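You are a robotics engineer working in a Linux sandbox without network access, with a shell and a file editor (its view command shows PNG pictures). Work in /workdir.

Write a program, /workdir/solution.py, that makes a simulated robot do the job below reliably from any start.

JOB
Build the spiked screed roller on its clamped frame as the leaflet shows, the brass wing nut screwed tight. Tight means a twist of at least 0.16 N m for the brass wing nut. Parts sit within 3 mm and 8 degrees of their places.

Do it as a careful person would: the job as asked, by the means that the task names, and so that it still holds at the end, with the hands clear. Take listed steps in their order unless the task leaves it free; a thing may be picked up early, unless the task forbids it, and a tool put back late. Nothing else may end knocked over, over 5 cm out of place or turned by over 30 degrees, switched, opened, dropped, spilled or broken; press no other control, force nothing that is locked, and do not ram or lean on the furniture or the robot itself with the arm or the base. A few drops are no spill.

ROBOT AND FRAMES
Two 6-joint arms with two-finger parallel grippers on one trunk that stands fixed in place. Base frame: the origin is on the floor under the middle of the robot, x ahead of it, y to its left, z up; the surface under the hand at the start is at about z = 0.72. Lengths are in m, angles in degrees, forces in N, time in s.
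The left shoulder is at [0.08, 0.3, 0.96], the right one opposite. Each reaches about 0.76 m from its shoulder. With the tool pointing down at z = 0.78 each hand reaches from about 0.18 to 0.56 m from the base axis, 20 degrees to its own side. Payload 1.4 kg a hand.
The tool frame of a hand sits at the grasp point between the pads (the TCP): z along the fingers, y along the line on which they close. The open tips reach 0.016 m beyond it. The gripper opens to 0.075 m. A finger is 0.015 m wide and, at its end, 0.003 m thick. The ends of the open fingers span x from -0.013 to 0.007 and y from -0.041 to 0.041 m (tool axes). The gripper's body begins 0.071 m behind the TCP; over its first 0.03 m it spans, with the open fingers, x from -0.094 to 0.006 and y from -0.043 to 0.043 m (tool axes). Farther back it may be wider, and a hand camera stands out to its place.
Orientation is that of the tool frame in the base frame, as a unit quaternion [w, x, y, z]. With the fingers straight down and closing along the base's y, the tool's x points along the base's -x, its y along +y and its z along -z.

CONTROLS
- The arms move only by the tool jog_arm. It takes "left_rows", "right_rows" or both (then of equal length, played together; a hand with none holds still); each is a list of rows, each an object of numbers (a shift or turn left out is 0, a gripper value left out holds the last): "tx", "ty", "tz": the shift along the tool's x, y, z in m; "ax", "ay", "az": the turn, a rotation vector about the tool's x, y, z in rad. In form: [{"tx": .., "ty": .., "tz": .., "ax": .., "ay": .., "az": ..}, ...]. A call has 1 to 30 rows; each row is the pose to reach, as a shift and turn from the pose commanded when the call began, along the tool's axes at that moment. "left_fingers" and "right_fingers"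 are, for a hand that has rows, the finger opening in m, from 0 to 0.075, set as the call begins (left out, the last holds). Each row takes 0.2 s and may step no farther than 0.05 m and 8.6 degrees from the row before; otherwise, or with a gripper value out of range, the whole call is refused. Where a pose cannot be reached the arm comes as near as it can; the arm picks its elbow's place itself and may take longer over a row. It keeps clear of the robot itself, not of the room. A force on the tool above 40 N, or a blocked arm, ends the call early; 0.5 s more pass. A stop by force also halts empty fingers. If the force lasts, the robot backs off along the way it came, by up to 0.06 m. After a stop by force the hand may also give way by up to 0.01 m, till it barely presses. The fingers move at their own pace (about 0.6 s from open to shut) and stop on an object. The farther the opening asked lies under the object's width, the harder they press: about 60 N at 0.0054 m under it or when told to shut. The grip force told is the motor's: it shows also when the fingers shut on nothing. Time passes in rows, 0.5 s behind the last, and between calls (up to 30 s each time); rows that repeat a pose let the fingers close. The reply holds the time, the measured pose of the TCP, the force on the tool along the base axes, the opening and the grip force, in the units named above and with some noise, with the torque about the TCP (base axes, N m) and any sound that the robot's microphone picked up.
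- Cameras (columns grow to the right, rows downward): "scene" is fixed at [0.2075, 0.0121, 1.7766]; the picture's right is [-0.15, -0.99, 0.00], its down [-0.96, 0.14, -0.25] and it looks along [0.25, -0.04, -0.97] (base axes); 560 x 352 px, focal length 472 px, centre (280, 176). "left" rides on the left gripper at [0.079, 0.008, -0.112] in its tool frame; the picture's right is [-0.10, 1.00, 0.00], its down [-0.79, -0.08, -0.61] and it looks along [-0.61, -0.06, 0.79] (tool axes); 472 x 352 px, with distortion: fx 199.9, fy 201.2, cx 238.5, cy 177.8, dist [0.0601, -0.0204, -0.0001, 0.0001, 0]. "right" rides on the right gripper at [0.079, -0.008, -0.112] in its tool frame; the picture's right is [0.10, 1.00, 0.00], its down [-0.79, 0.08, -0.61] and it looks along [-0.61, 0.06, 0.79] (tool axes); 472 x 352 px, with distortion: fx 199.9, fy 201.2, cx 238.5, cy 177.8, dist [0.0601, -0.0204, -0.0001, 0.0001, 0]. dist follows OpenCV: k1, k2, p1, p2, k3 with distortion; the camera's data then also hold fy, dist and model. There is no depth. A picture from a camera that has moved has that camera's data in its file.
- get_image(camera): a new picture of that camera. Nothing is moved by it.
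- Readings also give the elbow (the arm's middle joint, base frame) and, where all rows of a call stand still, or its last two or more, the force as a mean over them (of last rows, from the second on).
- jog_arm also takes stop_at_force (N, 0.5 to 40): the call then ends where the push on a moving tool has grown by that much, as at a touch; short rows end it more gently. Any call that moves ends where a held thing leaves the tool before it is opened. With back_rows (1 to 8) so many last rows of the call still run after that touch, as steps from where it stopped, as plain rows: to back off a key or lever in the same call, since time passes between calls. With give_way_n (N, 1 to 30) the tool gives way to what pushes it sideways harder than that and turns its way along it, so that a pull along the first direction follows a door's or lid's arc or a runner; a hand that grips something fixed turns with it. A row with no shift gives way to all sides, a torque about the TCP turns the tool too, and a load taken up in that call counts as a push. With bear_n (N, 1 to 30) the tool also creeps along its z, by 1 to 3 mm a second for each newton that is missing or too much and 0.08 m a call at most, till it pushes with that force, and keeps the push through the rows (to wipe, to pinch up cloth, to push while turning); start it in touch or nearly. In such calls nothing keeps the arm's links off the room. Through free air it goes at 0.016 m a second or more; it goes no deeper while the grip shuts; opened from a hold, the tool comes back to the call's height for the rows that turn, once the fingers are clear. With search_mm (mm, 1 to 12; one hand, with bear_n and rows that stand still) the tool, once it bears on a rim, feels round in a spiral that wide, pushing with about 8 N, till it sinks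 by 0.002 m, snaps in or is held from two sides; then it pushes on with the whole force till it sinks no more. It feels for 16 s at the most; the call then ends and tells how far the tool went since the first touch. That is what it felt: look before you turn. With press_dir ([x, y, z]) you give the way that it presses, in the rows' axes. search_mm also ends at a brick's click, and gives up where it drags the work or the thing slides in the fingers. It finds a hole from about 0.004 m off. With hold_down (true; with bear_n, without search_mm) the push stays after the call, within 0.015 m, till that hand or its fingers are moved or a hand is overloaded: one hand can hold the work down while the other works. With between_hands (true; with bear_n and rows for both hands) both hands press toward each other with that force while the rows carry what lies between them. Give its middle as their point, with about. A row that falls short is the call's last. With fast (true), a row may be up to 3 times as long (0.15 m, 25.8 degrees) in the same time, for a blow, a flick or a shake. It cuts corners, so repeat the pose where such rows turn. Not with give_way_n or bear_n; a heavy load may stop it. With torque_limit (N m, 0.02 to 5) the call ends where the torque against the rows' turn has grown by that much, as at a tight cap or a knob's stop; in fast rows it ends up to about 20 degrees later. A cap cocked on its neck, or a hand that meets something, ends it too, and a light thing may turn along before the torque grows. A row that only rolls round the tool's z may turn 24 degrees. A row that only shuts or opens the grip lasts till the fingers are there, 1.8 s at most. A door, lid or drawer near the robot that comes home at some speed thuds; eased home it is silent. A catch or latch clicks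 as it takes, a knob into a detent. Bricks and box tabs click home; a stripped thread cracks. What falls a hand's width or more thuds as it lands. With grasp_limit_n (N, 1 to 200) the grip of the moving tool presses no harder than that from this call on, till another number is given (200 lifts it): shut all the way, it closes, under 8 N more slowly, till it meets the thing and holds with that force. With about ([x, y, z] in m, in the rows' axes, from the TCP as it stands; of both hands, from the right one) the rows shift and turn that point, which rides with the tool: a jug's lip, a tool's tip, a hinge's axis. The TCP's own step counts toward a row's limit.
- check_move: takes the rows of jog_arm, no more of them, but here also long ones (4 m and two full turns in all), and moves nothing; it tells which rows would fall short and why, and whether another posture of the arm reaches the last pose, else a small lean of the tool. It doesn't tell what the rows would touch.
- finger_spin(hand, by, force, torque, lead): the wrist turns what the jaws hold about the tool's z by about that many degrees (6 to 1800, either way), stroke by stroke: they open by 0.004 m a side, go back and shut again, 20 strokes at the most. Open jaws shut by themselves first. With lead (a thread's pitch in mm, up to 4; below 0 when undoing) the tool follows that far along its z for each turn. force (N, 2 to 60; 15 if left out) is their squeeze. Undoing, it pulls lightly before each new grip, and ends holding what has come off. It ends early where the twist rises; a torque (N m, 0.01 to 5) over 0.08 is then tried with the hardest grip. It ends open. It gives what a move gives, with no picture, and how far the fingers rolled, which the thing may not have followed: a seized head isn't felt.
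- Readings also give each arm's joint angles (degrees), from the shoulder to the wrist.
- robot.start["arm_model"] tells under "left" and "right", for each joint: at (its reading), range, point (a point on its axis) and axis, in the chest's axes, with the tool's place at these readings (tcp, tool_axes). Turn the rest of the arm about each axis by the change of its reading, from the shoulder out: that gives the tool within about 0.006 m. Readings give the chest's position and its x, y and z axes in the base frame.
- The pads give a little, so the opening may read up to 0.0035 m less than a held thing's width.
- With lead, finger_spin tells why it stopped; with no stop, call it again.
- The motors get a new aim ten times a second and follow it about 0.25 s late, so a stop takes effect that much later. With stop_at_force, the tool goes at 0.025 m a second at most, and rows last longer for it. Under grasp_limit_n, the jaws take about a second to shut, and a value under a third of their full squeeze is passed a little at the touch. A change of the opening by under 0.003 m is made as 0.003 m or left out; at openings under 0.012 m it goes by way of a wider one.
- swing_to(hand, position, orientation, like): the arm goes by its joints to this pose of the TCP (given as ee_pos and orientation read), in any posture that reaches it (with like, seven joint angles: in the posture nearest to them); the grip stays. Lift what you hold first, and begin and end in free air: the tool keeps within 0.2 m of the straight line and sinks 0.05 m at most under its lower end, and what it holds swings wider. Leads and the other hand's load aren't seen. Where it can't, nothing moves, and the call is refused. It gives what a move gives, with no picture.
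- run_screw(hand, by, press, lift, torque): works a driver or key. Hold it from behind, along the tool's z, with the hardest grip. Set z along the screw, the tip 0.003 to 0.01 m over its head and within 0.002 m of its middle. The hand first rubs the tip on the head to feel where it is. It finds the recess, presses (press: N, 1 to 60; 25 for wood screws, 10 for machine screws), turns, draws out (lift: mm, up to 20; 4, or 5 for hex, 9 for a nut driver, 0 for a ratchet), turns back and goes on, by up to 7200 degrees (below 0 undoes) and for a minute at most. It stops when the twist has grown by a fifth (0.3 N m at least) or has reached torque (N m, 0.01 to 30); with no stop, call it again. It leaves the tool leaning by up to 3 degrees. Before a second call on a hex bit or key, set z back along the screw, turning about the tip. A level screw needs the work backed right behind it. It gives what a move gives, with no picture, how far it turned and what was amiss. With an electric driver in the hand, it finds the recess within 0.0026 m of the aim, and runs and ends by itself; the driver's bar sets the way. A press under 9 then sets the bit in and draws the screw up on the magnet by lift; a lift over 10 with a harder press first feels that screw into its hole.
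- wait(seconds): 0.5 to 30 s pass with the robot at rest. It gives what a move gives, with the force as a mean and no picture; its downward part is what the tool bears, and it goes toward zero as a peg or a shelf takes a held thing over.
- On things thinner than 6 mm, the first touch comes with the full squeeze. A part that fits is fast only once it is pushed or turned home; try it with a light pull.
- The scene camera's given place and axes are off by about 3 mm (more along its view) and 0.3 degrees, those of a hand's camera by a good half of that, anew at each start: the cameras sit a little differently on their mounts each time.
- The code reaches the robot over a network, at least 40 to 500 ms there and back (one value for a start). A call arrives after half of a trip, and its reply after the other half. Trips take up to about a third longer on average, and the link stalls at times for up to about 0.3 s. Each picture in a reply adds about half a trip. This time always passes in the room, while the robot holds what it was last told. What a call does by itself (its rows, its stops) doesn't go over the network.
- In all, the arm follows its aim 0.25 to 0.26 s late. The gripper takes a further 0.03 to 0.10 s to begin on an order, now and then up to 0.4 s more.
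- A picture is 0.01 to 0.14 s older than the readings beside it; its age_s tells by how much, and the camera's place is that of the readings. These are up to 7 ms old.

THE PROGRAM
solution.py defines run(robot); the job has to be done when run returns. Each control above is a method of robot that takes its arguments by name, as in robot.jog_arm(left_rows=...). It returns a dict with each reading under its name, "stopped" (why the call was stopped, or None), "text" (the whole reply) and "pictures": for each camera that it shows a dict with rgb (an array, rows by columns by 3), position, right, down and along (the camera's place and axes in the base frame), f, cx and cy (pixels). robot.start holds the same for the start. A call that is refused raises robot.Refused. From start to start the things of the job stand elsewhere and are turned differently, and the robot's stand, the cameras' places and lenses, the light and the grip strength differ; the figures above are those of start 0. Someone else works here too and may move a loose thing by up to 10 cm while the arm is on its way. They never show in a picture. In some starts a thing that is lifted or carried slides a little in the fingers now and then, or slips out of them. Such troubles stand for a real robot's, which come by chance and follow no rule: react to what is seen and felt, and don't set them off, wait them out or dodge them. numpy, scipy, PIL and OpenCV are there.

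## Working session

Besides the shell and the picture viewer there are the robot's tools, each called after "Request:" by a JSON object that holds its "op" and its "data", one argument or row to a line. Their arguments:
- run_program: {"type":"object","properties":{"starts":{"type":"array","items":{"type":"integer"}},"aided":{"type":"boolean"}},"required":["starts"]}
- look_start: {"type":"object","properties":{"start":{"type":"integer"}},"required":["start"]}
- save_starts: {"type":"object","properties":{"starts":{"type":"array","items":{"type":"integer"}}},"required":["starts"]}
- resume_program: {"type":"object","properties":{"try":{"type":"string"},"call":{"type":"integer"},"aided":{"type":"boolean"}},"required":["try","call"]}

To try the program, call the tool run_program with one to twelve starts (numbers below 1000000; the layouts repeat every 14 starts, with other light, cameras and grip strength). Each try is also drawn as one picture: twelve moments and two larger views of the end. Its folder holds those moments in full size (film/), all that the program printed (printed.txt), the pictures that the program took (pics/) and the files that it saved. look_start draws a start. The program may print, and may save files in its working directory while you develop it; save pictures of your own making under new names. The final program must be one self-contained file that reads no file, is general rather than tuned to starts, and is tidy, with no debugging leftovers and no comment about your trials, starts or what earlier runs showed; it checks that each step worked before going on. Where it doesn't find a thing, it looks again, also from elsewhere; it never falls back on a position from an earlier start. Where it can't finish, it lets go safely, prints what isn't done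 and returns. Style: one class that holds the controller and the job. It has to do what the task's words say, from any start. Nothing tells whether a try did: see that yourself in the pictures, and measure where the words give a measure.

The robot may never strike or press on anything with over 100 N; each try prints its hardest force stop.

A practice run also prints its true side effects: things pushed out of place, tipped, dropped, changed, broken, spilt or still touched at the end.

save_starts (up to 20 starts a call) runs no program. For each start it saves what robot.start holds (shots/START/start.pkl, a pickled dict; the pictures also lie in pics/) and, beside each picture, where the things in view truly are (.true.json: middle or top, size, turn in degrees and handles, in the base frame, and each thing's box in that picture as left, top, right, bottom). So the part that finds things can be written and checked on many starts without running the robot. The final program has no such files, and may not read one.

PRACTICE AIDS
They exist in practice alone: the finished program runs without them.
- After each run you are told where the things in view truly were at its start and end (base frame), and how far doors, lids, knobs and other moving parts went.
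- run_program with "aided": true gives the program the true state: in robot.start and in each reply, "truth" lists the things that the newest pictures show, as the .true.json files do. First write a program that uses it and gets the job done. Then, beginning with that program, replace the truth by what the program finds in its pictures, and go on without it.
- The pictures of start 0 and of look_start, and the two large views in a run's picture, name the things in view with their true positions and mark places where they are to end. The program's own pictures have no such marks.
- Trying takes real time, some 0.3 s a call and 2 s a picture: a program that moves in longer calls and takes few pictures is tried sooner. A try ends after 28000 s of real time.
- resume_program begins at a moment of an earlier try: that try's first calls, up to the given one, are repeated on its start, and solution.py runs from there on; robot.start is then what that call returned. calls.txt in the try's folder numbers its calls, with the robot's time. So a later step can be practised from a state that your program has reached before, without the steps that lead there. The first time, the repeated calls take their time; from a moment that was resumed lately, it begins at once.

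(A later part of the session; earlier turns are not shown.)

```bash
cd /workdir; cat src/c_control.py src/d_plan.py
```

```text
ORDER = ("disc", "core") + ("ring",) * 8 + ("disc", "collar", "nut")
PARKED = {hand: (np.array([0.19, 0.53 * SIDE[hand], 1.05]), tool(60 * DEG * SIDE[hand], 20 * DEG)) for hand in HANDS}
WIDEST, LEEWAY, PEG_CLEAR = 0.075, 0.014, 0.035
FULL_GRIP, LIGHT_GRIP = 200, 30
NUT_SEAT, NUT_CLEAR, PITCH, TWIST = TIP - 0.0095, 0.056, 0.00125, 0.45
FIRST_STROKE, WING_PLAY, WING_REACH = 110 * DEG, 22 * DEG, 50 * DEG
PUSH = {"ring": 2.5, "disc": 2.5, "collar": 2.5, "core": 2.0, "nut": 2.5}
STAR = ((0, 0), (1, 0), (-1, 0), (0.7, 0.7), (-0.7, -0.7), (0.7, -0.7), (-0.7, 0.7), (0, 1), (0, -1), (0, 0))
# Tries at the axle: how far ahead and aside of its measured place, and how many degrees a ring is turned.
RETRIES = ((0, 0, 0), (0, 0, 0), (0.003, 0, 6), (-0.003, 0, -6), (0, 0.0025, 0), (0, -0.0025, 0), (0.006, 0, 12), (-0.006, 0, -12))


class RollerBuilder:
    """Drives both arms in calibrated coordinates and does the job with them.

    A step that did not work raises RuntimeError.
    """

    def __init__(self, robot):
        self.robot = robot
        self.reading = robot.start
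        self.errors = {"left": ERROR_MEAN.copy(), "right": ERROR_MEAN.copy(), "scene": np.zeros(30)}
        self.command = {hand: self.read_pose(hand) for hand in HANDS}
        self.aim = {hand: self.pose(hand) for hand in HANDS}
        self.lead = {hand: np.zeros(3) for hand in HANDS}
        self.hand = None
        self.held = self.gripped = None
        self.frame = self.leaflet = self.block = None
        self.loose, self.bare_spots, self.built = [], [], []
        self.cleared = 0.3
        self.key_yaw = 0.0
        self.searches = self.misses = 0
        self.chance = np.random.default_rng(0)

    # ------------------------------------------------------------ moving

    def read_pose(self, hand):
        R = Rotation.from_quat(np.roll(self.reading[hand + "_orientation"], -1)).as_matrix()
        return np.array(self.reading[hand + "_ee_pos"], float), R

    def as_true(self, hand, p, R):
        return corrected(hand, self.errors[hand], inverse(hand, p, R)[0], p, R)

    def as_read(self, hand, p, R):
        p_read, R_read = p, R
        for _ in range(3):
            p_true, R_true = self.as_true(hand, p_read, R_read)
            p_read, R_read = p_read + p - p_true, R @ back(R_true) @ R_read
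        return p_read, R_read

    def pose(self, hand):
        """Where the tool truly is."""
        return self.as_true(hand, *self.read_pose(hand))

    def opening(self, hand):
        return self.reading[hand + "_gripper_width"]

    def commands(self, hand, poses, step):
        """The commanded poses, a row apart, that lead through these true poses."""
        legs, last = [], self.command[hand]
        for p, R in poses:
            legs.append(between(last, self.as_read(hand, p + self.lead[hand], R), step))
            last = legs[-1][0][-1], legs[-1][1][-1]
        return np.concatenate([leg[0] for leg in legs]), np.concatenate([leg[1] for leg in legs])

    def rows(self, hand, p, R):
        p0, R0 = self.command[hand]
        return {hand + "_rows": [dict(zip(("tx", "ty", "tz", "ax", "ay", "az"), row))
                                 for row in np.c_[(p - p0) @ R0, turn_vector(R0.T @ R)].tolist()]}

    def follow(self, hand, poses, step=0.03, **options):
        """Takes the tool through these poses. False if it was stopped on the way."""
        p, R = self.commands(hand, poses, step)
        for first in range(0, len(p), 30):
            ps, Rs = p[first:first + 30], R[first:first + 30]
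            self.reading = self.robot.jog_arm(**self.rows(hand, ps, Rs), **options)
            if self.reading["stopped"]:
                self.command[hand], self.aim[hand] = self.read_pose(hand), self.pose(hand)
                return False
            self.command[hand] = ps[-1], Rs[-1]
        self.aim[hand] = poses[-1]
        return True

    def glide(self, hand, poses, step=0.03):
        """A move through free air."""
        if not self.follow(hand, poses, step):
            raise RuntimeError("a move was stopped: " + self.reading["stopped"])

    def shift(self, hand, by, step=0.01):
        p, R = self.aim[hand]
        self.glide(hand, [(p + by, R)], step)

    def settle(self, hand, within=0.001, tries=4):
        """Leads the soft arm by as much as it lags until it is where it was sent. Gives what is still missing."""
        for _ in range(tries):
            missing = self.aim[hand][0] - self.pose(hand)[0]
            if length(missing * [1, 1, 0.5]) < within:
                break
            self.lead[hand] = (self.lead[hand] + 0.8 * missing.clip(-0.008, 0.008)).clip(-0.016, 0.016)
            self.glide(hand, [self.aim[hand]])
        return self.aim[hand][0] - self.pose(hand)[0]

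    def grip(self, hand, opening, force=FULL_GRIP):
        still = [np.array([value] * 2) for value in self.command[hand]]
        self.reading = self.robot.jog_arm(**self.rows(hand, *still), grasp_limit_n=force,
                                          **{hand + "_fingers": float(min(opening, WIDEST))})
        if self.reading["stopped"]:
            self.command[hand] = self.read_pose(hand)
        return self.opening(hand)

    def swing(self, hand, p, R):
        """Goes by the joints, high above the table. False if the pose cannot be had."""
        read = self.as_read(hand, p, R)
        q, margin = inverse(hand, *read)
        if margin < 3 * DEG:
            return False
        q, sign = q / DEG, -SIDE[hand]
        try:
            self.reading = self.robot.swing_to(
                hand=hand, position=read[0].tolist(), orientation=np.roll(Rotation.from_matrix(read[1]).as_quat(), 1).tolist(),
                like=np.array([sign * q[0], q[1], 0, q[2], q[3], sign * q[4] + 90, sign * q[5]]).tolist())
        except self.robot.Refused:
            return False
        stopped = self.reading["stopped"]
        self.command[hand], self.aim[hand] = (self.read_pose(hand), self.pose(hand)) if stopped else (read, (p, R))
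        return not stopped

    def rise(self, hand):
        """Lifts a hand from where it begins to above everything on the table, and parks it."""
        p, R = self.aim[hand]
        self.glide(hand, [(p + 0.05 * Z, R), (at_height(p - 0.04 * heading(tool_yaw(R)), 1.03), tool(tool_yaw(R), 25 * DEG))])
        self.swing(hand, *PARKED[hand])

    def travel(self, goal, then=()):
        """Takes the working hand to the goal on a clear way. False if it cannot get there or to the poses after it."""
        for way in itertools.islice(self.ways(self.hand, goal), 4):
            p, R = self.commands(self.hand, way + list(then), 0.03)
            some = np.unique(np.linspace(0, len(p) - 1, 30).round().astype(int))
            if "every row is in reach" in self.robot.check_move(**self.rows(self.hand, p[some], R[some]))["text"]:
                self.glide(self.hand, way)
                return True
        return False

    def use(self, hand):
        """Makes this the working hand, or with None neither; the other one is parked."""
        if self.hand not in (None, hand) and not self.travel(PARKED[self.hand]):
            raise RuntimeError("there is no clear way to park the %s hand" % self.hand)
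        self.hand = hand

    # ------------------------------------------------------------ looking

    def look(self, camera):
        picture = self.robot.get_image(camera=camera)["pictures"][camera]
        view = make_view(camera, picture, self.opening(camera) if camera in HANDS else None)
        view.q = inverse(camera, *self.read_pose(camera))[0] if camera in HANDS else np.zeros(6)
        self.place_camera(view)
        view.clear = clear_pixels(view)
        return view

    def place_camera(self, view):
        view.p, view.R = corrected_camera(view.camera, self.errors[view.camera], view.q, *view.read)

    def survey(self, centre, poses):
        """Pictures of the work from above by both hands, taken in postures that differ in every joint."""
        views = []
        for hand in HANDS:
            toward = bearing(centre - SHOULDER[hand])
            for swing, out, z, tilt, aside, roll in poses:
                p = at_height(SHOULDER[hand] + out * heading(toward + swing * DEG), z)
                yaw = bearing(centre + 0.25 * heading(toward) - p) + aside * DEG
                if self.swing(hand, p, tool(yaw, tilt * DEG) @ spin(2, roll * DEG)):
                    self.reading = self.robot.wait(seconds=0.5)
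                    views.append(self.look(hand))
            self.swing(hand, *PARKED[hand])
        return views

    def recalibrate(self, views, marks, sightings, softness):
        self.errors, marks = adjust(self.errors, marks, sightings, softness)
        for view in views:
            self.place_camera(view)
        return marks

    def calibrate(self, views, marks):
        """Finds the arms' errors from where the rings show in the views; `marks` are the rings' rough places."""
        middle = CUES["ring"][0] * Z
        blobs = [(view, project(view, peaks(evidence([view], "ring"), 12, 0.08) + middle)) for view in views]
        marks = marks + middle
        for gate in (30, 14, 6):
            sightings = []
            for view, pixels in blobs:
                gaps = length(project(view, marks)[:, None] - pixels)
                sightings += [(view, i, pixels[gaps[i].argmin()]) for i in range(len(marks))
                              if len(pixels) and gaps[i].min() < gate and gaps[:, gaps[i].argmin()].argmin() == i]
            marks = self.recalibrate(views, marks, sightings, gate / 10)
        rings = [fit_turning(nearest_views(views, p, 4), SHAPES["ring"], p, RESTS["ring"], 0.002) for p in marks - middle]
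        sightings = [(view, i, sighting(view, SHAPES["ring"], ring.p, ring.R, 0.002)) for i, ring in enumerate(rings)
                     for view in nearest_views(views, ring.p, 24)]
        sightings = [s for s in sightings if s[2] is not None]
        if len(sightings) < 50:
            raise RuntimeError("the rings do not show well enough to calibrate the arms")
        self.recalibrate(views, np.array([ring.p for ring in rings]), sightings, 0.3)
        for hand in HANDS:
            self.aim[hand] = self.as_true(hand, *self.command[hand])

    def open_ground(self, without=None):
        """A map of where a part may lie: before the leaflet, off the frame's plate and clear of the known parts."""
        x, y, _ = np.moveaxis((GRID - self.frame.p) @ self.frame.R, -1, 0)
        free = (x > -0.25) & (abs(y) < 0.48) & ((GRID - self.leaflet.p) @ self.leaflet.R[:, 0] < 0)
        free &= (abs(x - 0.03) > 0.05) | (abs(y) > 0.04)
        for thing in self.loose:
            if thing is not without:
                free &= apart(GRID, middle_of(thing)) > RADIUS[thing.kind] + 0.004
        return free

    def take_stock(self, views):
        """Finds the parts that are still to be fitted."""
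        self.loose = []
        for kind in ("ring", "core", "disc", "nut", "collar"):
            wanted = ORDER[len(self.built):].count(kind)
            found = find(views, kind, wanted + 3, self.open_ground())[:wanted] if wanted else []
            for thing in found:
                if thing.likeness > LEAST_LIKENESS[kind]:
                    self.loose.append(thing)
                    self.cleared = max(self.cleared, abs((thing.p - self.frame.p) @ self.frame.R[:, 1]) + 0.05)
                    if kind == "core" and upright(thing):
                        self.block = thing.p

    def get_bearings(self):
        """Calibrates the arms and finds the frame and the parts."""
        for hand in HANDS:
            self.rise(hand)
        views = [self.look("scene")]
        marks = np.array([ring.p for ring in find(views, "ring", 14)[:8]])
        if len(marks) < 4:
            raise RuntimeError("the rings are not in sight")
        views += self.survey(marks.mean(0), SURVEY)
        self.calibrate(views, marks)
        self.frame = find_frame(views)
        if self.frame.score < 0.2:
            raise RuntimeError("the frame is not in sight")
        self.leaflet = find_leaflet(views, self.frame)
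        self.take_stock(views)
        places = np.array([at_height(thing.p, TABLE) for thing in self.loose])
        self.bare_spots = np.array([(a + b) / 2 for a, b in itertools.combinations_with_replacement(places, 2)])

    def search(self):
        """Looks for the loose parts anew, from other places each time."""
        self.use(None)
        self.searches += 1
        self.take_stock([self.look("scene")] + self.survey(self.frame.p, SURVEY[self.searches % 2::2]))

    # ------------------------------------------------------------ planning

    def seat(self):
        """The height at which the next part's foot comes to rest."""
        return TABLE + AXLE_SHOULDER + sum(HEIGHT[kind] for kind in self.built if kind not in ("core", "nut"))

    def posts(self, without=None, axle=True):
        posts = posts_of_frame(self.frame) + [post for thing in self.loose if thing is not without for post in posts_of(thing)]
        if self.block is not None:
            posts += [(*self.block[:2], 0.04, TABLE, TABLE + BLOCK_HEIGHT)]
            if not (without and without.kind == "core" and upright(without)):
                posts += [(*self.block[:2], 0.005, TABLE, TABLE + 0.04)]
        if axle:
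            x, y, _ = self.frame.p
            posts += [(x, y, 0.005, TABLE, TIP), (x, y, 0.029 if "ring" in self.built else 0.02, TABLE, self.seat())]
            if "core" in self.built:
                posts += [(x, y, 0.012, TABLE, CORE_TOP)]
            if "nut" in self.built:
                posts += [(x, y, 0.02, TABLE, TIP + HEIGHT["nut"])]
        return np.array(posts)

    def room(self, hand, p, R, opening, posts, held=None):
        """For each pose, how far the arm keeps from things, from its joints' limits and from the robot's body."""
        balls = hand_balls(hand, opening)
        if held:
            levels = np.linspace(0, HEIGHT[held.kind], 2 + int(HEIGHT[held.kind] / 0.02))
            rim = np.vstack([circle(RADIUS[held.kind], z, 8) for z in levels]) @ held.R.T + held.p
            balls = np.vstack([balls, np.c_[rim, np.zeros(len(rim))]])
        arm = arm_balls(hand, inverse(hand, p, R)[0])
        points = np.hstack([balls[:, :3] @ back(R) + p[:, None], arm]).astype(np.float32)
        radii = np.r_[balls[:, 3], np.full(arm.shape[1], 0.034)]
        board = (points - self.leaflet.p) @ self.leaflet.R @ spin(1, LEAFLET_LEAN)
        beside = (points - self.frame.p) @ self.frame.R
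        gaps = np.minimum.reduce([post_distance(points, posts.astype(np.float32)),
                                  box_distance(board, np.array([-0.007, -0.22, -0.1]), np.array([1, 0.22, 0.32])),
                                  np.maximum(self.cleared - abs(beside[..., 1]), beside[..., 2] - 0.021),
                                  np.where(radii > 0, beside[..., 2], 1)]) - radii
        body = box_distance(points, np.array([-1, -0.42, 0.8]), np.array([0.145, 0.42, 0.96])) - radii
        return Record(things=gaps.min(1), joints=inverse(hand, *self.as_read(hand, p, R))[1], body=body.min(1))

    def burden(self, hand, ps, R, opening, posts, held=None):
        """For tools with the axes R, the strain in the worst of several places that each has to pass."""
        cost = np.zeros(len(R))
        for p in ps:
            cost[inverse(hand, p, R)[1] < -6 * DEG] = np.inf
        for p in ps:
            able = np.isfinite(cost)
            if able.any():
                cost[able] = np.maximum(cost[able], strain(self.room(hand, p[able], R[able], opening, posts, held)))
        return cost

    def ways(self, hand, goal):
        """Clear ways from where the hand is to the goal, as lists of poses, the shortest first."""
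        start, posts = self.aim[hand], self.posts()

        def room(p, R):
            return self.room(hand, p, R, self.opening(hand), posts, self.held)

        def stations(pose):
            p, R = pose
            yaw, reach = bearing(p - SHOULDER[hand]), apart(p, SHOULDER[hand])
            return [pose] + [(at_height(SHOULDER[hand] + out * heading(yaw), z), axes)
                             for z in (0.87, 0.99, 1.07) if z > p[2] - 0.03
                             for out in (reach, reach - 0.07, 0.34) for axes in (R, tool(yaw, 35 * DEG))]

        ends = np.array([start[0], goal[0]])
        at_ends = room(ends, np.array([start[1], goal[1]])).things
        firsts, lasts, known = stations(start), stations(goal), {}

        def clear(a, b):
            if (id(a), id(b)) not in known:
                p, R = between(a, b, 0.02)
                wanted = (at_ends - 0.004 + 0.15 * length(p[:, None] - ends)).min(1).clip(None, 0.022)
                left = room(p, R)
                known[id(a), id(b)] = ((left.things > wanted) & (left.joints > DEG) & (left.body > -0.04)).all()
            return known[id(a), id(b)]

        options = [[start, a, b, goal] for a in firsts for b in lasts]
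        for way in sorted(options, key=lambda way: sum(map(effort, way, way[1:]))):
            if clear(start, way[1]) and clear(way[2], goal) and clear(way[1], way[2]):
                yield [pose for before, pose in zip(way, way[1:]) if pose is not before]

    def plan_fitting(self, hand, held):
        """The tool's axes for lowering the held part along the axle, and how low its foot can be brought.

        None if there are none. The nut needs room for its first clockwise stroke as well.
        """
        R = spin(2, self.key_yaw + np.arange(0, 360, 60 if held.kind == "ring" else 10) * DEG) @ held.R.T
        lowest = max(self.seat(), TIP - (held.p[2] + 0.052) / max(-held.R[2, 2], 0.1))
        over, low = (at_height(self.frame.p, z) - R @ held.p for z in (TIP + 0.03, lowest))
        opening, posts = WIDTH[held.kind] + LEEWAY, self.posts(axle=False)
        cost = np.maximum(self.burden(hand, [low, over, low - 0.045 * heading(tool_yaw(R))], R, opening, posts),
                          self.burden(hand, [at_height(self.frame.p, TIP) - leaned(R) @ held.p], leaned(R), opening, posts))
        cost += (lowest - self.seat()) / 0.03 + (wrap(tool_yaw(R) - bearing(self.frame.p - SHOULDER[hand])) / (30 * DEG)) ** 2
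        if held.kind == "nut":
            cost = np.mean([np.roll(cost, k) for k in range(round(FIRST_STROKE / (10 * DEG)) + 1)], 0)
        best = (cost + effort(self.aim[hand], (over, R))).argmin()
        return Record(R=R[best], lowest=lowest, cost=cost[best]) if np.isfinite(cost[best]) else None

    def plan_turning(self):
        """The hands and tilts for turning the nut, each with the yaws between which it can swing, the widest first."""
        options = []
        for hand, tilt in itertools.product(HANDS, np.array([50, 45, 55, 60]) * DEG):
            middle, swings = bearing(self.frame.p - SHOULDER[hand]), np.arange(0, 85, 5) * DEG
            R = tool(middle + np.r_[swings, -swings], tilt)
            room = self.room(hand, gripping(self.frame.p, R, NUT_SEAT), R, NUT_CLEAR, self.posts(axle=False))
            free = ((room.joints > 6 * DEG) & (room.things > 0.008) & (room.body > 0)).reshape(2, -1)
            up, down = swings[np.maximum(free.cumprod(1).sum(1) - 1, 0)]
            options.append(Record(hand=hand, tilt=tilt, middle=middle, first=middle + up, last=middle - down))
        return sorted(options, key=lambda option: -round(min(option.first - option.last, 140 * DEG) + 0.1 * (option.hand == self.hand), 3))

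    def plan_grasps(self, thing, uses=("fit", "raise", "shift")):
        """The ways to take the thing, the best first."""
        grasps, posts = [], self.posts(thing)
        lift = PEG_CLEAR if thing.kind == "core" and upright(thing) else 0.003
        for style, hand in itertools.product(grip_styles(thing), HANDS):
            if style.use not in uses or style.short and any(grasp.cost < 8 for grasp in grasps):
                continue
            tilts = TILTS[TILTS < -15 * DEG] if style.use == "raise" else TILTS
            yaws, tilts = (a.ravel() for a in np.meshgrid(style.yaws, tilts))
            R, opening = tool(yaws, tilts), min(style.span + LEEWAY - 0.6 * style.short, WIDEST)
            ahead = heading(yaws) * np.copysign(1, tilts)[:, None]
            p = gripping(style.point, R, TABLE) - style.short * ahead
            cost = self.burden(hand, [p, p + lift * Z], R, opening, posts) + effort(self.aim[hand], (p, R))
            able = np.flatnonzero(np.isfinite(cost))
            if not len(able):
                continue
            backs = np.array([0.0, 0.03, 0.06, -0.03])
            readies = [p[able] + max(lift, 0.025) * Z - back * ahead[able] for back in backs]
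            views = [ready + 0.055 * Z - np.copysign(0.03, back) * ahead[able] for ready, back in zip(readies, backs)]
            ways = np.array([self.burden(hand, [view, ready, (view + ready) / 2, (ready + p[able]) / 2], R[able], opening, posts)
                             + 10 * abs(back) for ready, view, back in zip(readies, views, backs)])
            fittings = {}
            for n, (i, way) in enumerate(zip(able, ways.argmin(0))):
                held, use = in_hand(style.part, p[i], R[i]), style.use
                total = cost[i] + 0.5 * ways[way, n] + (tilts[i] > 47 * DEG) + style.cost
                if use == "fit":
                    key = tilts[i], thing.kind == "ring" and round(yaws[i] / DEG) % 60
                    if key not in fittings:
                        fittings[key] = self.plan_fitting(hand, held)
                    use = "fit" if fittings[key] else "shift"
                    total += fittings[key].cost if fittings[key] else 0
                if np.isfinite(total) and use in uses:
                    grasps.append(Record(thing=thing, hand=hand, use=use, held=held, width=style.width, opening=opening,
                                         leeway=0.008 if use == "shift" else 0.004,
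                                         force=LIGHT_GRIP if style.short else FULL_GRIP, cost=total + 12 * (use == "shift"),
                                         R=R[i], p=p[i], lift=lift, ready=readies[way][n], view=views[way][n]))
        return sorted(grasps, key=lambda grasp: grasp.cost)

    def plan_set_down(self, hand, held, stand_up):
        """Poses at which to let go of the held part so that it can be taken better, the best first."""
        tilt = tool_tilt(self.aim[hand][1])
        tilt = min(tilt + 90 * DEG, STEEPEST) if stand_up else tilt
        posts = self.posts()
        spots = self.bare_spots[post_distance(self.bare_spots + 0.003 * Z, posts) > RADIUS[held.kind] + 0.025]
        spots, yaws = spots[self.chance.integers(len(spots), size=600)], self.chance.uniform(-np.pi, np.pi, 600)
        R = tool(yaws, tilt)
        lowest = (R[0, 2] @ np.vstack([np.vstack(SHAPES[held.kind][0].pieces) @ held.R.T + held.p, FINGER_CORNERS]).T).min()
        p = spots - R @ middle_of(held)
        p[:, 2] = TABLE + 0.0015 - lowest
        cost = self.burden(hand, [p, p + 0.06 * Z], R, self.opening(hand) + LEEWAY, posts)
        options = []
        for i in np.flatnonzero(cost < np.percentile(cost[np.isfinite(cost)], 60) + 0.5)[:24] if np.isfinite(cost).any() else ():
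            lands = landed(in_room(held, p[i], R[i]))
            onward = self.plan_grasps(lands, ("fit", "raise"))
            options.append(Record(p=p[i], R=R[i], lands=lands, cost=cost[i] + (onward[0].cost if onward else 100)))
        return sorted(options, key=lambda option: option.cost)
```

```bash
cd /workdir; cat src/e_job.py; cat dev/hook.py
```

```text
    # ------------------------------------------------------------ taking parts

    def forget(self, thing):
        self.loose = [other for other in self.loose if other is not thing]

    def approach(self, things):
        """Brings a hand to where it can look at one of these things and take it. Gives the grasp.

        After misses it chooses more freely, so as not to repeat them.
        """
        ranked = [(grasp.cost + rank / 4 + self.chance.uniform(0, min(self.misses, 4)), grasp) for thing in things
                  for rank, grasp in enumerate(self.plan_grasps(thing)) if rank & (rank + 1) == 0]
        for _, grasp in sorted(ranked, key=lambda entry: entry[0])[:16]:
            self.use(grasp.hand)
            if abs(self.opening(grasp.hand) - grasp.opening) > 0.003:
                self.grip(grasp.hand, grasp.opening)
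            if self.travel((grasp.view, grasp.R), then=[(grasp.ready, grasp.R), (grasp.p, grasp.R)]):
                return grasp
        raise RuntimeError("the %s cannot be reached" % things[0].kind)

    def locate(self, grasp):
        """Measures the part with the hand's camera and lets the grasp follow. False if it has to be planned anew."""
        thing, view = grasp.thing, self.look(self.hand)
        kind, turns = thing.kind, [3 * DEG * Z] * (thing.kind in KEYED or not upright(thing))
        found = fit([view], SHAPES[kind], thing.p, thing.R, freedom([0.0025 * X, 0.0025 * Y], turns), (2, 1, 0.5))
        near = found
        if found.score < 1.4 * LEAST_SCORE[kind] or kind == "nut":
            allowed = self.open_ground(thing) & (apart(GRID, thing.p) < 0.13)
            other = max(find([view], kind, 2, allowed), key=lambda other: other.score, default=found)
            found = other if other.score > 1.1 * found.score else found
        if found.score < LEAST_SCORE[kind]:
            raise RuntimeError("the %s is not where it was" % kind)
        turn, moved = found.R @ thing.R.T, apart(found.p, thing.p)
        grasp.p, grasp.ready, grasp.view = (found.p + turn @ (p - thing.p) for p in (grasp.p, grasp.ready, grasp.view))
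        grasp.R, thing.p, thing.R = turn @ grasp.R, found.p, found.R
        return found is near and moved < 0.007

    def pick_up(self, grasp):
        """Takes the part, after a last look from close by. False if it is not there or not felt in the fingers."""
        hand, thing, R = grasp.hand, grasp.thing, grasp.R
        self.glide(hand, [(grasp.ready, R)])
        self.settle(hand, 0.002, 2)
        found = fit([self.look(hand)], SHAPES[thing.kind], thing.p, thing.R, freedom([0.0015 * R[:, 1], 0.0015 * Z]))
        taken = found.score > 0.7 * LEAST_SCORE[thing.kind]
        if taken:
            self.glide(hand, [(grasp.p + (found.p - thing.p) @ R[:, 1] * R[:, 1], R)], 0.01)
            missing = self.settle(hand)
            taken = length(missing) < 0.005 and abs(self.grip(hand, 0, grasp.force) - grasp.width) < grasp.leeway
        if not taken:
            self.lead[hand] = np.zeros(3)
            self.grip(hand, grasp.opening)
            self.glide(hand, [(grasp.ready, R), (grasp.view, R)], 0.015)
            return False
        self.forget(thing)
        self.held = self.gripped = Record(kind=thing.kind, p=grasp.held.p + missing @ R * [1, 0, 1], R=grasp.held.R)
        self.shift(hand, grasp.lift * Z)
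        self.glide(hand, [(grasp.ready, R), (grasp.view, R)], 0.015)
        return True

    def measure_held(self, view):
        """Finds how the part sits in the fingers. False if it has slid far from where it was gripped."""
        kind, (p, R) = self.held.kind, self.pose(self.hand)
        if self.opening(self.hand) < 0.006:
            raise RuntimeError("the %s has left the fingers" % kind)
        part = in_room(self.gripped, p, R)
        twists = [2 * DEG * part.R[:, 2]] * (kind in KEYED)
        found = fit([view], SHAPES[kind], part.p, part.R, freedom([0.001 * R[:, 1], 0.0015 * Z], twists), stiffness=0.01)
        steady = found.score > HELD_SCORE[kind]
        if not steady:
            ways = freedom([0.001 * R[:, 1], 0.005 * R[:, 0], 0.005 * R[:, 2]], [8 * DEG * R[:, 1]] + twists,
                           part.p - p - 0.012 * R[:, 2])
            other = fit([view], SHAPES[kind], part.p, part.R, ways, (3, 1.3, 0.5), 0.01)
            steady = other.score < 1.2 * found.score and found.score > 0.7 * HELD_SCORE[kind]
            found = found if steady else other
        found.kind = kind
        self.held = in_hand(found, p, R)
        return steady

    def let_go(self, away):
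        """Opens the fingers and draws them back. Gives where the part was let go."""
        hand = self.hand
        part, self.held = in_room(self.held, *self.pose(hand)), None
        self.grip(hand, max(self.opening(hand), WIDTH[part.kind]) + LEEWAY)
        self.shift(hand, away, 0.015)
        return part

    def set_down(self, stand_up=False):
        """Puts the held part on a bare spot of the table, turned so that it can be taken well."""
        hand = self.hand
        for spot in self.plan_set_down(hand, self.held, stand_up)[:8]:
            if self.travel((spot.p + 0.06 * Z, spot.R), then=[(spot.p, spot.R)]):
                self.glide(hand, [(spot.p + 0.012 * Z, spot.R)], 0.015)
                self.settle(hand, 0.002, 2)
                self.glide(hand, [(spot.p, spot.R)], 0.004)
                self.settle(hand, 0.001, 2)
                self.loose.append(landed(self.let_go(0.06 * Z)))
                return
        raise RuntimeError("there is no place to put the %s down" % self.held.kind)

    def fetch(self, kind):
        """Gets a part of this kind into a hand, held so that it can go onto the axle."""
        things = [thing for thing in self.loose if thing.kind == kind]
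        for _ in range(14):
            if not things:
                raise RuntimeError("no %s is in sight" % kind)
            grasp = self.approach(things)
            things = [grasp.thing]
            if not self.locate(grasp):
                continue
            if not self.pick_up(grasp):
                self.misses += 1
                continue
            if grasp.use == "fit":
                return
            if grasp.use == "raise":
                self.measure_held(self.look(self.hand))
            self.set_down(grasp.use == "raise")
            things = self.loose[-1:]
        raise RuntimeError("the %s cannot be taken in a useful way" % kind)

    # ------------------------------------------------------------ fitting parts

    def foot(self):
        """Where the held part's foot is."""
        return in_room(self.held, *self.pose(self.hand)).p

    def holding(self, foot, R, force=(0, 0, 0)):
        """Where to send the tool to have the held part's foot there, pushing with this force (ahead, aside, up)."""
        return strained(self.hand, (foot - R @ self.held.p, R), foot, spin(2, tool_yaw(R)) @ force)

    def sight_axle(self, view):
        """Where the axle stands, as this view shows it."""
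        bare = max(self.seat(), CORE_TOP if "core" in self.built else TIP - 0.04)
        shape = solid([cylinder(0.004, bare - TABLE, AXLE_TIP, 16)])
        across = heading(bearing(self.frame.p - view.p) + np.pi / 2)
        return fit([view], shape, self.frame.p, self.frame.R, freedom([0.0015 * across]), stiffness=0.01).p

    def sight_core(self, view, axle):
        """Corrects the core's turn, which is known from the last part that went on, if the view shows it otherwise."""
        ways = freedom([0.001 * view.R[:, 0], 0.001 * Z], [5 * DEG * Z])
        top = max((fit([view], solid([hexagon(0.02, 0)]), at_height(axle, CORE_TOP), spin(2, self.key_yaw + turn * DEG), ways)
                   for turn in (0, -15, 15, 30)), key=lambda found: found.score)
        if top.score > 0.28 and abs(wrap(bearing(top.R[:, 0]) - self.key_yaw, 60 * DEG)) > 7 * DEG:
            self.key_yaw = bearing(top.R[:, 0])

    def line_up(self):
        """Holds the part over the axle's tip and measures both by eye. Gives the plan for fitting it, and the axle's place."""
        hand, kind = self.hand, self.held.kind
        over = at_height(self.frame.p, TIP + 0.015 + 0.4 * RADIUS[kind])
        plan = self.plan_fitting(hand, self.held)
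        for _ in range(3):
            if not plan or not self.travel(self.holding(over, plan.R), then=[
                    self.holding(over, leaned(plan.R)), self.holding(at_height(over, plan.lowest), plan.R)]):
                break
            self.settle(hand, 0.0015, 2)
            view = self.look(hand)
            if not self.measure_held(view) and kind != "core":
                raise RuntimeError("the %s has slid in the fingers" % kind)
            axle = self.sight_axle(view)
            if kind == "ring":
                self.sight_core(view, axle)
            before, plan = plan, self.plan_fitting(hand, self.held)
            if plan and length(turn_vector(before.R.T @ plan.R)) < 13 * DEG:
                return plan, axle
        raise RuntimeError("the %s cannot be held over the axle" % kind)

    def sweep(self, mouth, R):
        """Wipes the part, its far edge raised, across `mouth` until its hole hooks on, and rights it."""
        hand, ahead = self.hand, heading(tool_yaw(R))
        start, down = mouth - 0.004 * ahead, PUSH[self.held.kind]
        self.glide(hand, [self.holding(at_height(mouth - 0.002 * ahead, self.foot()[2]), leaned(R)),
                          self.holding(start + 0.006 * Z, leaned(R))], 0.008)
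        self.settle(hand, 0.001, 2)
        path = [self.holding(start + 0.005 * (1 - s) * Z, leaned(R), (0, 0, -s * s * down)) for s in np.linspace(0.2, 1, 5)]
        path += [self.holding(start + 0.008 * s * ahead, leaned(R), (s * down, 0, -down)) for s in np.linspace(0, 1, 14)]
        path += [self.holding(mouth + (0.001 + 0.003 * s) * ahead, leaned(R, s), ((1 + s) * down / 2, 0, s - 1 - down))
                 for s in np.linspace(1, 0, 8)]
        self.glide(hand, path)

    def rock(self, R, pushes, down):
        """Presses the part down where it is while pushing it to these sides in turn. Gives where its foot is then."""
        foot = self.foot()
        self.glide(self.hand, [self.holding(foot, R, (2.5 * ahead, 2.5 * aside, -down)) for ahead, aside in pushes], 0.015)
        return self.foot()

    def slide_on(self, mouth, plan):
        """Works the part down the axle as far as the hand can take it. False if the axle is not felt to hold it."""
        for _ in range(3):
            if self.foot()[2] > mouth[2] - 0.011:
                self.rock(plan.R, STAR, 3)
        if self.foot()[2] > mouth[2] - 0.006:
            return False
        ends = [self.rock(plan.R, [(0, aside)], 0.5) for aside in (1, -1)]
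        if apart(*ends) > 0.011:
            return False
        centre, catches = np.mean(ends, 0), 0
        while catches < 3 and self.foot()[2] > plan.lowest + 0.003:
            before = self.foot()[2]
            goal = at_height(centre, max(before - 0.025, plan.lowest - 0.001))
            self.glide(self.hand, [self.holding(goal, plan.R, (0, 0, -0.5))], 0.006)
            if self.foot()[2] > max((before + goal[2]) / 2, plan.lowest + 0.003):
                self.rock(plan.R, STAR, 3)
            catches = catches + 1 if self.foot()[2] > before - 0.003 else 0
        self.glide(self.hand, [self.holding(at_height(centre, self.foot()[2]), plan.R)])
        return True

    def screw_on(self, plan):
        """Turns the nut on the axle's tip while pressing it down. False if a pull then lifts it off."""
        hand, foot = self.hand, self.foot()
        turns = spin(2, -np.linspace(0, FIRST_STROKE, 18)) @ plan.R
        self.glide(hand, [self.holding(foot, R, (0, 0, -3)) for R in turns])
        foot = self.foot()
        self.glide(hand, [self.holding(foot, turns[-1], (0, 0, 3))], 0.004)
        if self.foot()[2] > foot[2] + 0.009:
            return False
        self.glide(hand, [self.holding(foot, turns[-1])], 0.004)
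        return True

    def put_on(self):
        """Feels the held part onto the axle, takes it down as far as the hand can go and lets go."""
        hand, kind = self.hand, self.held.kind
        for ahead, aside, twist in RETRIES:
            plan, axle = self.line_up()
            plan.R = spin(2, twist * DEG * (kind == "ring")) @ plan.R
            mouth = at_height(axle, CORE_TOP if kind == "ring" else TIP) + spin(2, tool_yaw(plan.R)) @ [ahead, aside, 0]
            self.sweep(mouth, plan.R)
            if self.screw_on(plan) if kind == "nut" else self.slide_on(mouth, plan):
                part = self.let_go(0.02 * Z - 0.045 * heading(tool_yaw(self.aim[hand][1])))
                if kind in KEYED:
                    self.key_yaw = bearing(part.R[:, 0])
                return
            p, R = self.pose(hand)
            self.glide(hand, [(p, R), (p + (TIP + 0.025 - self.foot()[2]) * Z, R)], 0.008)
        raise RuntimeError("the %s does not go onto the axle" % kind)

    # ------------------------------------------------------------ checking the stack

    def inspect(self, level):
        """Pictures of the axle at this height, each from another place."""
        for aside, above in ((0, 0.05), (30, 0.05), (-30, 0.05), (0, 0.1), (-15, 0.14)):
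            yaw = bearing(self.frame.p - SHOULDER[self.hand]) + aside * DEG
            if self.travel((at_height(self.frame.p - 0.07 * heading(yaw), level + above), tool(yaw, 35 * DEG))):
                yield self.look(self.hand)

    def sight_fitted(self, view, kind, level):
        """The best fit of this part on the axle, about this height."""
        across = heading(bearing(self.frame.p - view.p) + np.pi / 2)
        ways = freedom([0.001 * across, 0.0015 * Z], [4 * DEG * Z] * (kind in KEYED))
        return fit([view], SHAPES[kind], at_height(self.frame.p, level), spin(2, self.key_yaw), ways)

    def shows_seated(self, view, kind):
        if kind == "ring":
            levels = TABLE + AXLE_SHOULDER + HEIGHT["disc"] + HEIGHT["ring"] * np.arange(0.5, 10)
            around = self.frame.p + 0.0125 * heading(bearing(view.p - self.frame.p) + np.linspace(-20, 20, 5) * DEG)
            probes = np.array([[at_height(p, z) for p in around] for z in levels])
            blue = blueness(view.rgb)
            shown = sample(blue - np.median(blue), project(view, probes)).mean(1) > 0.4
            return (shown == (np.arange(len(levels)) <= self.built.count("ring"))).all()
        level = TIP - 0.0025 if kind == "nut" else self.seat()
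        found = self.sight_fitted(view, kind, level)
        return found.score > SEATED_SCORE[kind] and abs(found.p[2] - level) < 0.004

    def is_seated(self, kind):
        """Whether the working hand's camera shows this part in its place on the axle."""
        return any(self.shows_seated(view, kind) for view in self.inspect(self.seat() + min(HEIGHT[kind], 0.07)))

    # ------------------------------------------------------------ tightening

    def reach_nut(self):
        """Brings a hand up to the nut. Gives the plan for its strokes."""
        for plan in self.plan_turning():
            self.use(plan.hand)
            self.grip(plan.hand, NUT_CLEAR)
            poses = stroke(self.frame.p, TIP, plan.tilt, plan.middle, plan.first)
            p, R = poses[0]
            if self.travel((p - 0.045 * heading(plan.middle) + 0.02 * Z, R),
                           then=poses + stroke(self.frame.p, NUT_SEAT, plan.tilt, plan.first, plan.last)):
                return plan
        raise RuntimeError("no hand can turn the nut")

    def tighten(self):
        """Turns the nut by its hub, stroke by stroke, until it resists with TWIST.

        Wings that stand more than WING_PLAY askew to the pads are pushed on by the closing fingers.
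        """
        plan = self.reach_nut()
        hand, yaw, wound, stalls = plan.hand, plan.middle, FIRST_STROKE, 0
        for _ in range(45):
            level = max(TIP - 0.0018 - PITCH * wound / (2 * np.pi), NUT_SEAT)
            wings = plan.first + WING_REACH - (plan.first + WING_REACH - self.key_yaw) % np.pi
            start = np.clip(wings + 10 * DEG, plan.last, plan.first)
            self.glide(hand, stroke(self.frame.p, level, plan.tilt, yaw, start))
            self.settle(hand, 0.0015, 2)
            idle = self.reading[hand + "_moment"][2]
            if self.grip(hand, 0, LIGHT_GRIP) < 0.008:
                raise RuntimeError("the fingers missed the nut")
            if self.reading[hand + "_moment"][2] - idle < TWIST:
                self.follow(hand, stroke(self.frame.p, level, plan.tilt, start, plan.last), torque_limit=TWIST)
            twist = self.reading[hand + "_moment"][2] - idle
            yaw = start + wrap(tool_yaw(self.pose(hand)[1]) - start)
            self.key_yaw = yaw + min(wings - start, WING_PLAY)
            wound += wings - self.key_yaw
            self.grip(hand, NUT_CLEAR)
            stalls = stalls + 1 if twist > 0.8 * TWIST else 0
            if stalls == 2:
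                break
        self.shift(hand, 0.02 * Z - 0.045 * heading(yaw), 0.015)
        found = self.sight_fitted(next(self.inspect(TIP)), "nut", NUT_SEAT)
        print("tight", twist, wound / DEG, found.score, found.p[2] * 1000, wrap(bearing(found.R[:, 0]) - self.key_yaw, np.pi) / DEG)

    # ------------------------------------------------------------ the job

    def recover(self):
        """After a setback: frees the hand and takes stock anew."""
        hand = self.hand
        if self.held and self.opening(hand) > 0.006:
            self.set_down()
            return
        if hand:
            self.held = None
            self.grip(hand, WIDEST)
        self.search()

    def add(self, kind):
        self.fetch(kind)
        self.put_on()
        if not self.is_seated(kind):
            raise RuntimeError("the %s does not show in its place" % kind)
        self.built.append(kind)
        self.misses = 0

    def build(self):
        setbacks, pending = 0, False
        while len(self.built) < len(ORDER):
            try:
                if pending:
                    self.recover()
                pending = False
                self.add(ORDER[len(self.built)])
            except RuntimeError as trouble:
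                print("Setback:", trouble)
                setbacks, pending = setbacks + 1, True
                self.misses += 1
                if setbacks > 3:
                    raise
        self.tighten()
        self.use(None)


# ======== development only
import pickle, time, zlib, sys, os, traceback
np.set_printoptions(precision=1, suppress=True, linewidth=200)
NAME = dict(ring='spike ring', disc='end disc', collar='steel collar', core='six-sided core', nut='brass wing nut')
import builtins
DEVLOG = None
def print(*a, **k):
    global DEVLOG
    DEVLOG = DEVLOG or open('dev.txt', 'w')
    k['flush'] = True; builtins.print(*a, file=DEVLOG, **k)
class Spy:
    def __init__(s, robot):
        s.r = robot; s.start = robot.start; s.Refused = robot.Refused; s.truth = robot.start.get('truth'); s.log = []; s.n = 0; s.last = robot.start; s.pics = 0; s.moves = []
    def __getattr__(s, name):
        def call(**k):
            s.n += 1
            try: r = getattr(s.r, name)(**k)
            except s.Refused as e: print('  REFUSED', s.n, name, e); raise
            if name == 'get_image':
                s.truth = r.get('truth'); s.pics += 1
            elif 'time_s' in r and name != 'check_move': s.last = r
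            if name == 'check_move' and 'every row is in reach' not in r['text']: print('  CHECK', s.n, r['text'][:200])
            if r.get('stopped'): print('  STOP', s.n, name, r['stopped'])
            if r.get('heard'): print('  HEARD', s.n, r['heard'])
            return r
        return call
def pack(view):
    d = {k: v for k, v in vars(view).items() if k in ('camera','read','p','R','opening','focal','middle','lens','q')}
    d['png'] = cv2.imencode('.png', view.rgb)[1]
    return d
_fit = fit
FITS = []
def fit(views, shape, p, R, ways, *a, **k):
    r = _fit(views, shape, p, R, ways, *a, **k); FITS.append((p, R, r)); return r
class Dev(RollerBuilder):
    def say(s, *a): print('[%d %.0fs]' % (s.robot.n, s.robot.last['time_s']), *a, flush=True)
    def look(s, camera):
        v = RollerBuilder.look(s, camera); d = pack(v); d['truth'] = s.robot.truth; d['n'] = s.robot.n; d['tag'] = sys._getframe(1).f_code.co_name
        d['held'] = s.held and dict(vars(s.held)); d['built'] = list(s.built); d['key_yaw'] = s.key_yaw; d['gripped'] = s.held and dict(vars(s.gripped))
        if camera in HANDS: d['tool'] = s.pose(camera)
        if s.frame is not None: d['frame'] = vars(s.frame)
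        s.robot.log.append(d); s.last_view = d; return v
    def follow(s, hand, poses, step=0.03, **o):
        r = RollerBuilder.follow(s, hand, poses, step, **o)
        if r: s.robot.moves.append((s.robot.n, hand, s.command[hand], s.read_pose(hand), s.reading[hand + '_ft_force'], s.reading[hand + '_moment'], s.reading[hand + '_joint angles']))
        return r
    def true(s, kind, near):
        T = [t for t in s.robot.truth or [] if t['name'].endswith(NAME[kind])]
        return min(T, key=lambda t: length(np.array(t['centre']) - near)) if T else None
    def versus(s, thing, R):
        t = s.true(thing.kind, middle_of(thing))
        if not t: return ''
        A = spin(2, tool_yaw(R)); per = dict(ring=60, core=60, nut=180).get(thing.kind)
        return 'vs truth %s tilt %.0f/%s' % ((middle_of(thing) - t['centre']) @ A * 1000, np.arccos(min(thing.R[2, 2], 1)) / DEG, t.get('tilt')) + (' dyaw %.0f' % wrap(bearing(thing.R[:, 0]) / DEG - t.get('yaw', 0), per) if per else '')
    def approach(s, things):
        g = RollerBuilder.approach(s, things); s.say('approach', g.thing.kind, g.hand, g.use, 'yaw %.0f tilt %.0f cost %.1f' % (tool_yaw(g.R) / DEG, tool_tilt(g.R) / DEG, g.cost), g.thing.p * 1000); return g
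    def locate(s, g):
        thing = g.thing; p = thing.p; FITS.clear(); r = None
        try: r = RollerBuilder.locate(s, g); return r
        finally: s.say('locate', r, 'score %.2f/%.2f moved' % (FITS[0][2].score, max(f[2].score for f in FITS)), (thing.p - p) @ spin(2, tool_yaw(s.aim[s.hand][1])) * 1000, s.versus(thing, s.aim[s.hand][1]))
    def pick_up(s, g):
        FITS.clear(); r = None; s.widths = []
        try: r = RollerBuilder.pick_up(s, g); return r
        finally: s.say('picked' if r else 'MISSED', 'close look %.2f' % FITS[0][2].score, (FITS[0][2].p - FITS[0][0]) @ spin(2, tool_yaw(g.R)) * 1000, 'widths', s.widths, 'lead', s.lead[g.hand] * 1000)
    def measure_held(s, view):
        h = s.gripped; FITS.clear(); r = None
        try: r = RollerBuilder.measure_held(s, view); return r
        finally:
            p, R = s.pose(s.hand); A = spin(2, tool_yaw(R))
            s.say('held' if r else 'SLID', ['%.2f' % f[2].score for f in FITS], 'change', (R @ (s.held.p - h.p)) @ A * 1000, turn_vector(s.held.R @ h.R.T) @ R.T @ A / DEG, s.versus(in_room(s.held, p, R), R))
    def sight_axle(s, view):
        a = RollerBuilder.sight_axle(s, view); A = spin(2, tool_yaw(s.aim[s.hand][1])); s.axle_note = 'axle %.2f at %.1f' % (FITS[-1][2].score, (a - s.frame.p) @ A[:, 1] * 1000); return a
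    def sight_core(s, view, axle):
        k = s.key_yaw; RollerBuilder.sight_core(s, view, axle); t = s.true('core', axle)
        if k != s.key_yaw: s.say('CORE YAW changed by %.0f' % (wrap(s.key_yaw - k, 60 * DEG) / DEG), t and wrap(s.key_yaw / DEG - t['yaw'], 60))
    def rel(s): return (s.foot() - s.mouth) @ spin(2, tool_yaw(s.aim[s.hand][1])) * 1000
    def sweep(s, mouth, R):
        s.mouth = mouth; RollerBuilder.sweep(s, mouth, R); s.rocks = []
        s.say('sweep', s.held.kind, s.hand, s.rel(), 'yaw %.0f off %.0f tilt %.0f' % (tool_yaw(R) / DEG, wrap(tool_yaw(R) - bearing(mouth - SHOULDER[s.hand])) / DEG, tool_tilt(R) / DEG), s.axle_note)
    def rock(s, R, pushes, down):
        f = RollerBuilder.rock(s, R, pushes, down); s.rocks.append(('*%.0f' % s.rel()[2]) if len(pushes) > 1 else 't%.1f,%.1f' % tuple(s.rel()[:2])); return f
    def slide_on(s, mouth, plan):
        n = s.robot.n; r = RollerBuilder.slide_on(s, mouth, plan); s.say('slid on' if r else 'NOT ON', *s.rocks, 'to %.4f of %.4f in %d calls' % (s.foot()[2], plan.lowest, s.robot.n - n)); return r
    def add(s, kind):
        RollerBuilder.add(s, kind); s.checkpoint()
    def search(s):
        RollerBuilder.search(s); s.say('searched', [(t.kind, (t.p[:2] * 1000).round().tolist(), '%.2f' % t.likeness) for t in s.loose])
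    def screw_on(s, plan):
        r = RollerBuilder.screw_on(s, plan); s.say('screw_on', r, s.rel(), [(m[3][0][2] * 1000).round(1) for m in s.robot.moves[-4:]]); return r
    def shows_seated(s, view, kind):
        FITS.clear(); r = RollerBuilder.shows_seated(s, view, kind)
        s.say('SEATED' if r else 'NOT SEATED', kind, [('%.2f' % f[2].score, (f[2].p - f[0]) * 1000) for f in FITS], sorted([(t['centre'][2], t['name'][-4:]) for t in s.robot.truth or [] if apart(t['centre'], s.frame.p) < .012])[-2:]); return r
    def set_down(s, *a):
        RollerBuilder.set_down(s, *a); t = s.loose[-1]; s.say('set down', t.kind, t.p * 1000, 'upright' if upright(t) else 'lying')
    def grip(s, hand, opening, force=FULL_GRIP):
        before = s.reading[hand + '_moment'][2], tool_yaw(s.pose(hand)[1]) / DEG, s.opening(hand)
        w = RollerBuilder.grip(s, hand, opening, force); s.widths = getattr(s, 'widths', [])[-3:] + [w]
        if 'nut' in s.built: s.say('  grip %.3f: before Mz %.2f yaw %.0f w %.4f, after Mz %.2f w %.4f' % (opening, *before, s.reading[hand + '_moment'][2], w))
        return w
    def checkpoint(s):
        pickle.dump({k: v for k, v in vars(s).items() if k not in ('robot', 'reading', 'last_view')}, open('state_%d.pkl' % s.robot.n, 'wb'))
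        s.say('checkpoint', len(s.built), 'cpu %.0f' % time.process_time())
    def restore(s, path):
        vars(s).update(pickle.load(open(path, 'rb'))); s.key_yaw = vars(s).pop('core_yaw', s.key_yaw); s.robot.n = int(path.split('_')[-1][:-4])
    def dump(s): pickle.dump(s.robot.log, open('log.pkl', 'wb')); pickle.dump(s.robot.moves, open('moves.pkl', 'wb'))
```

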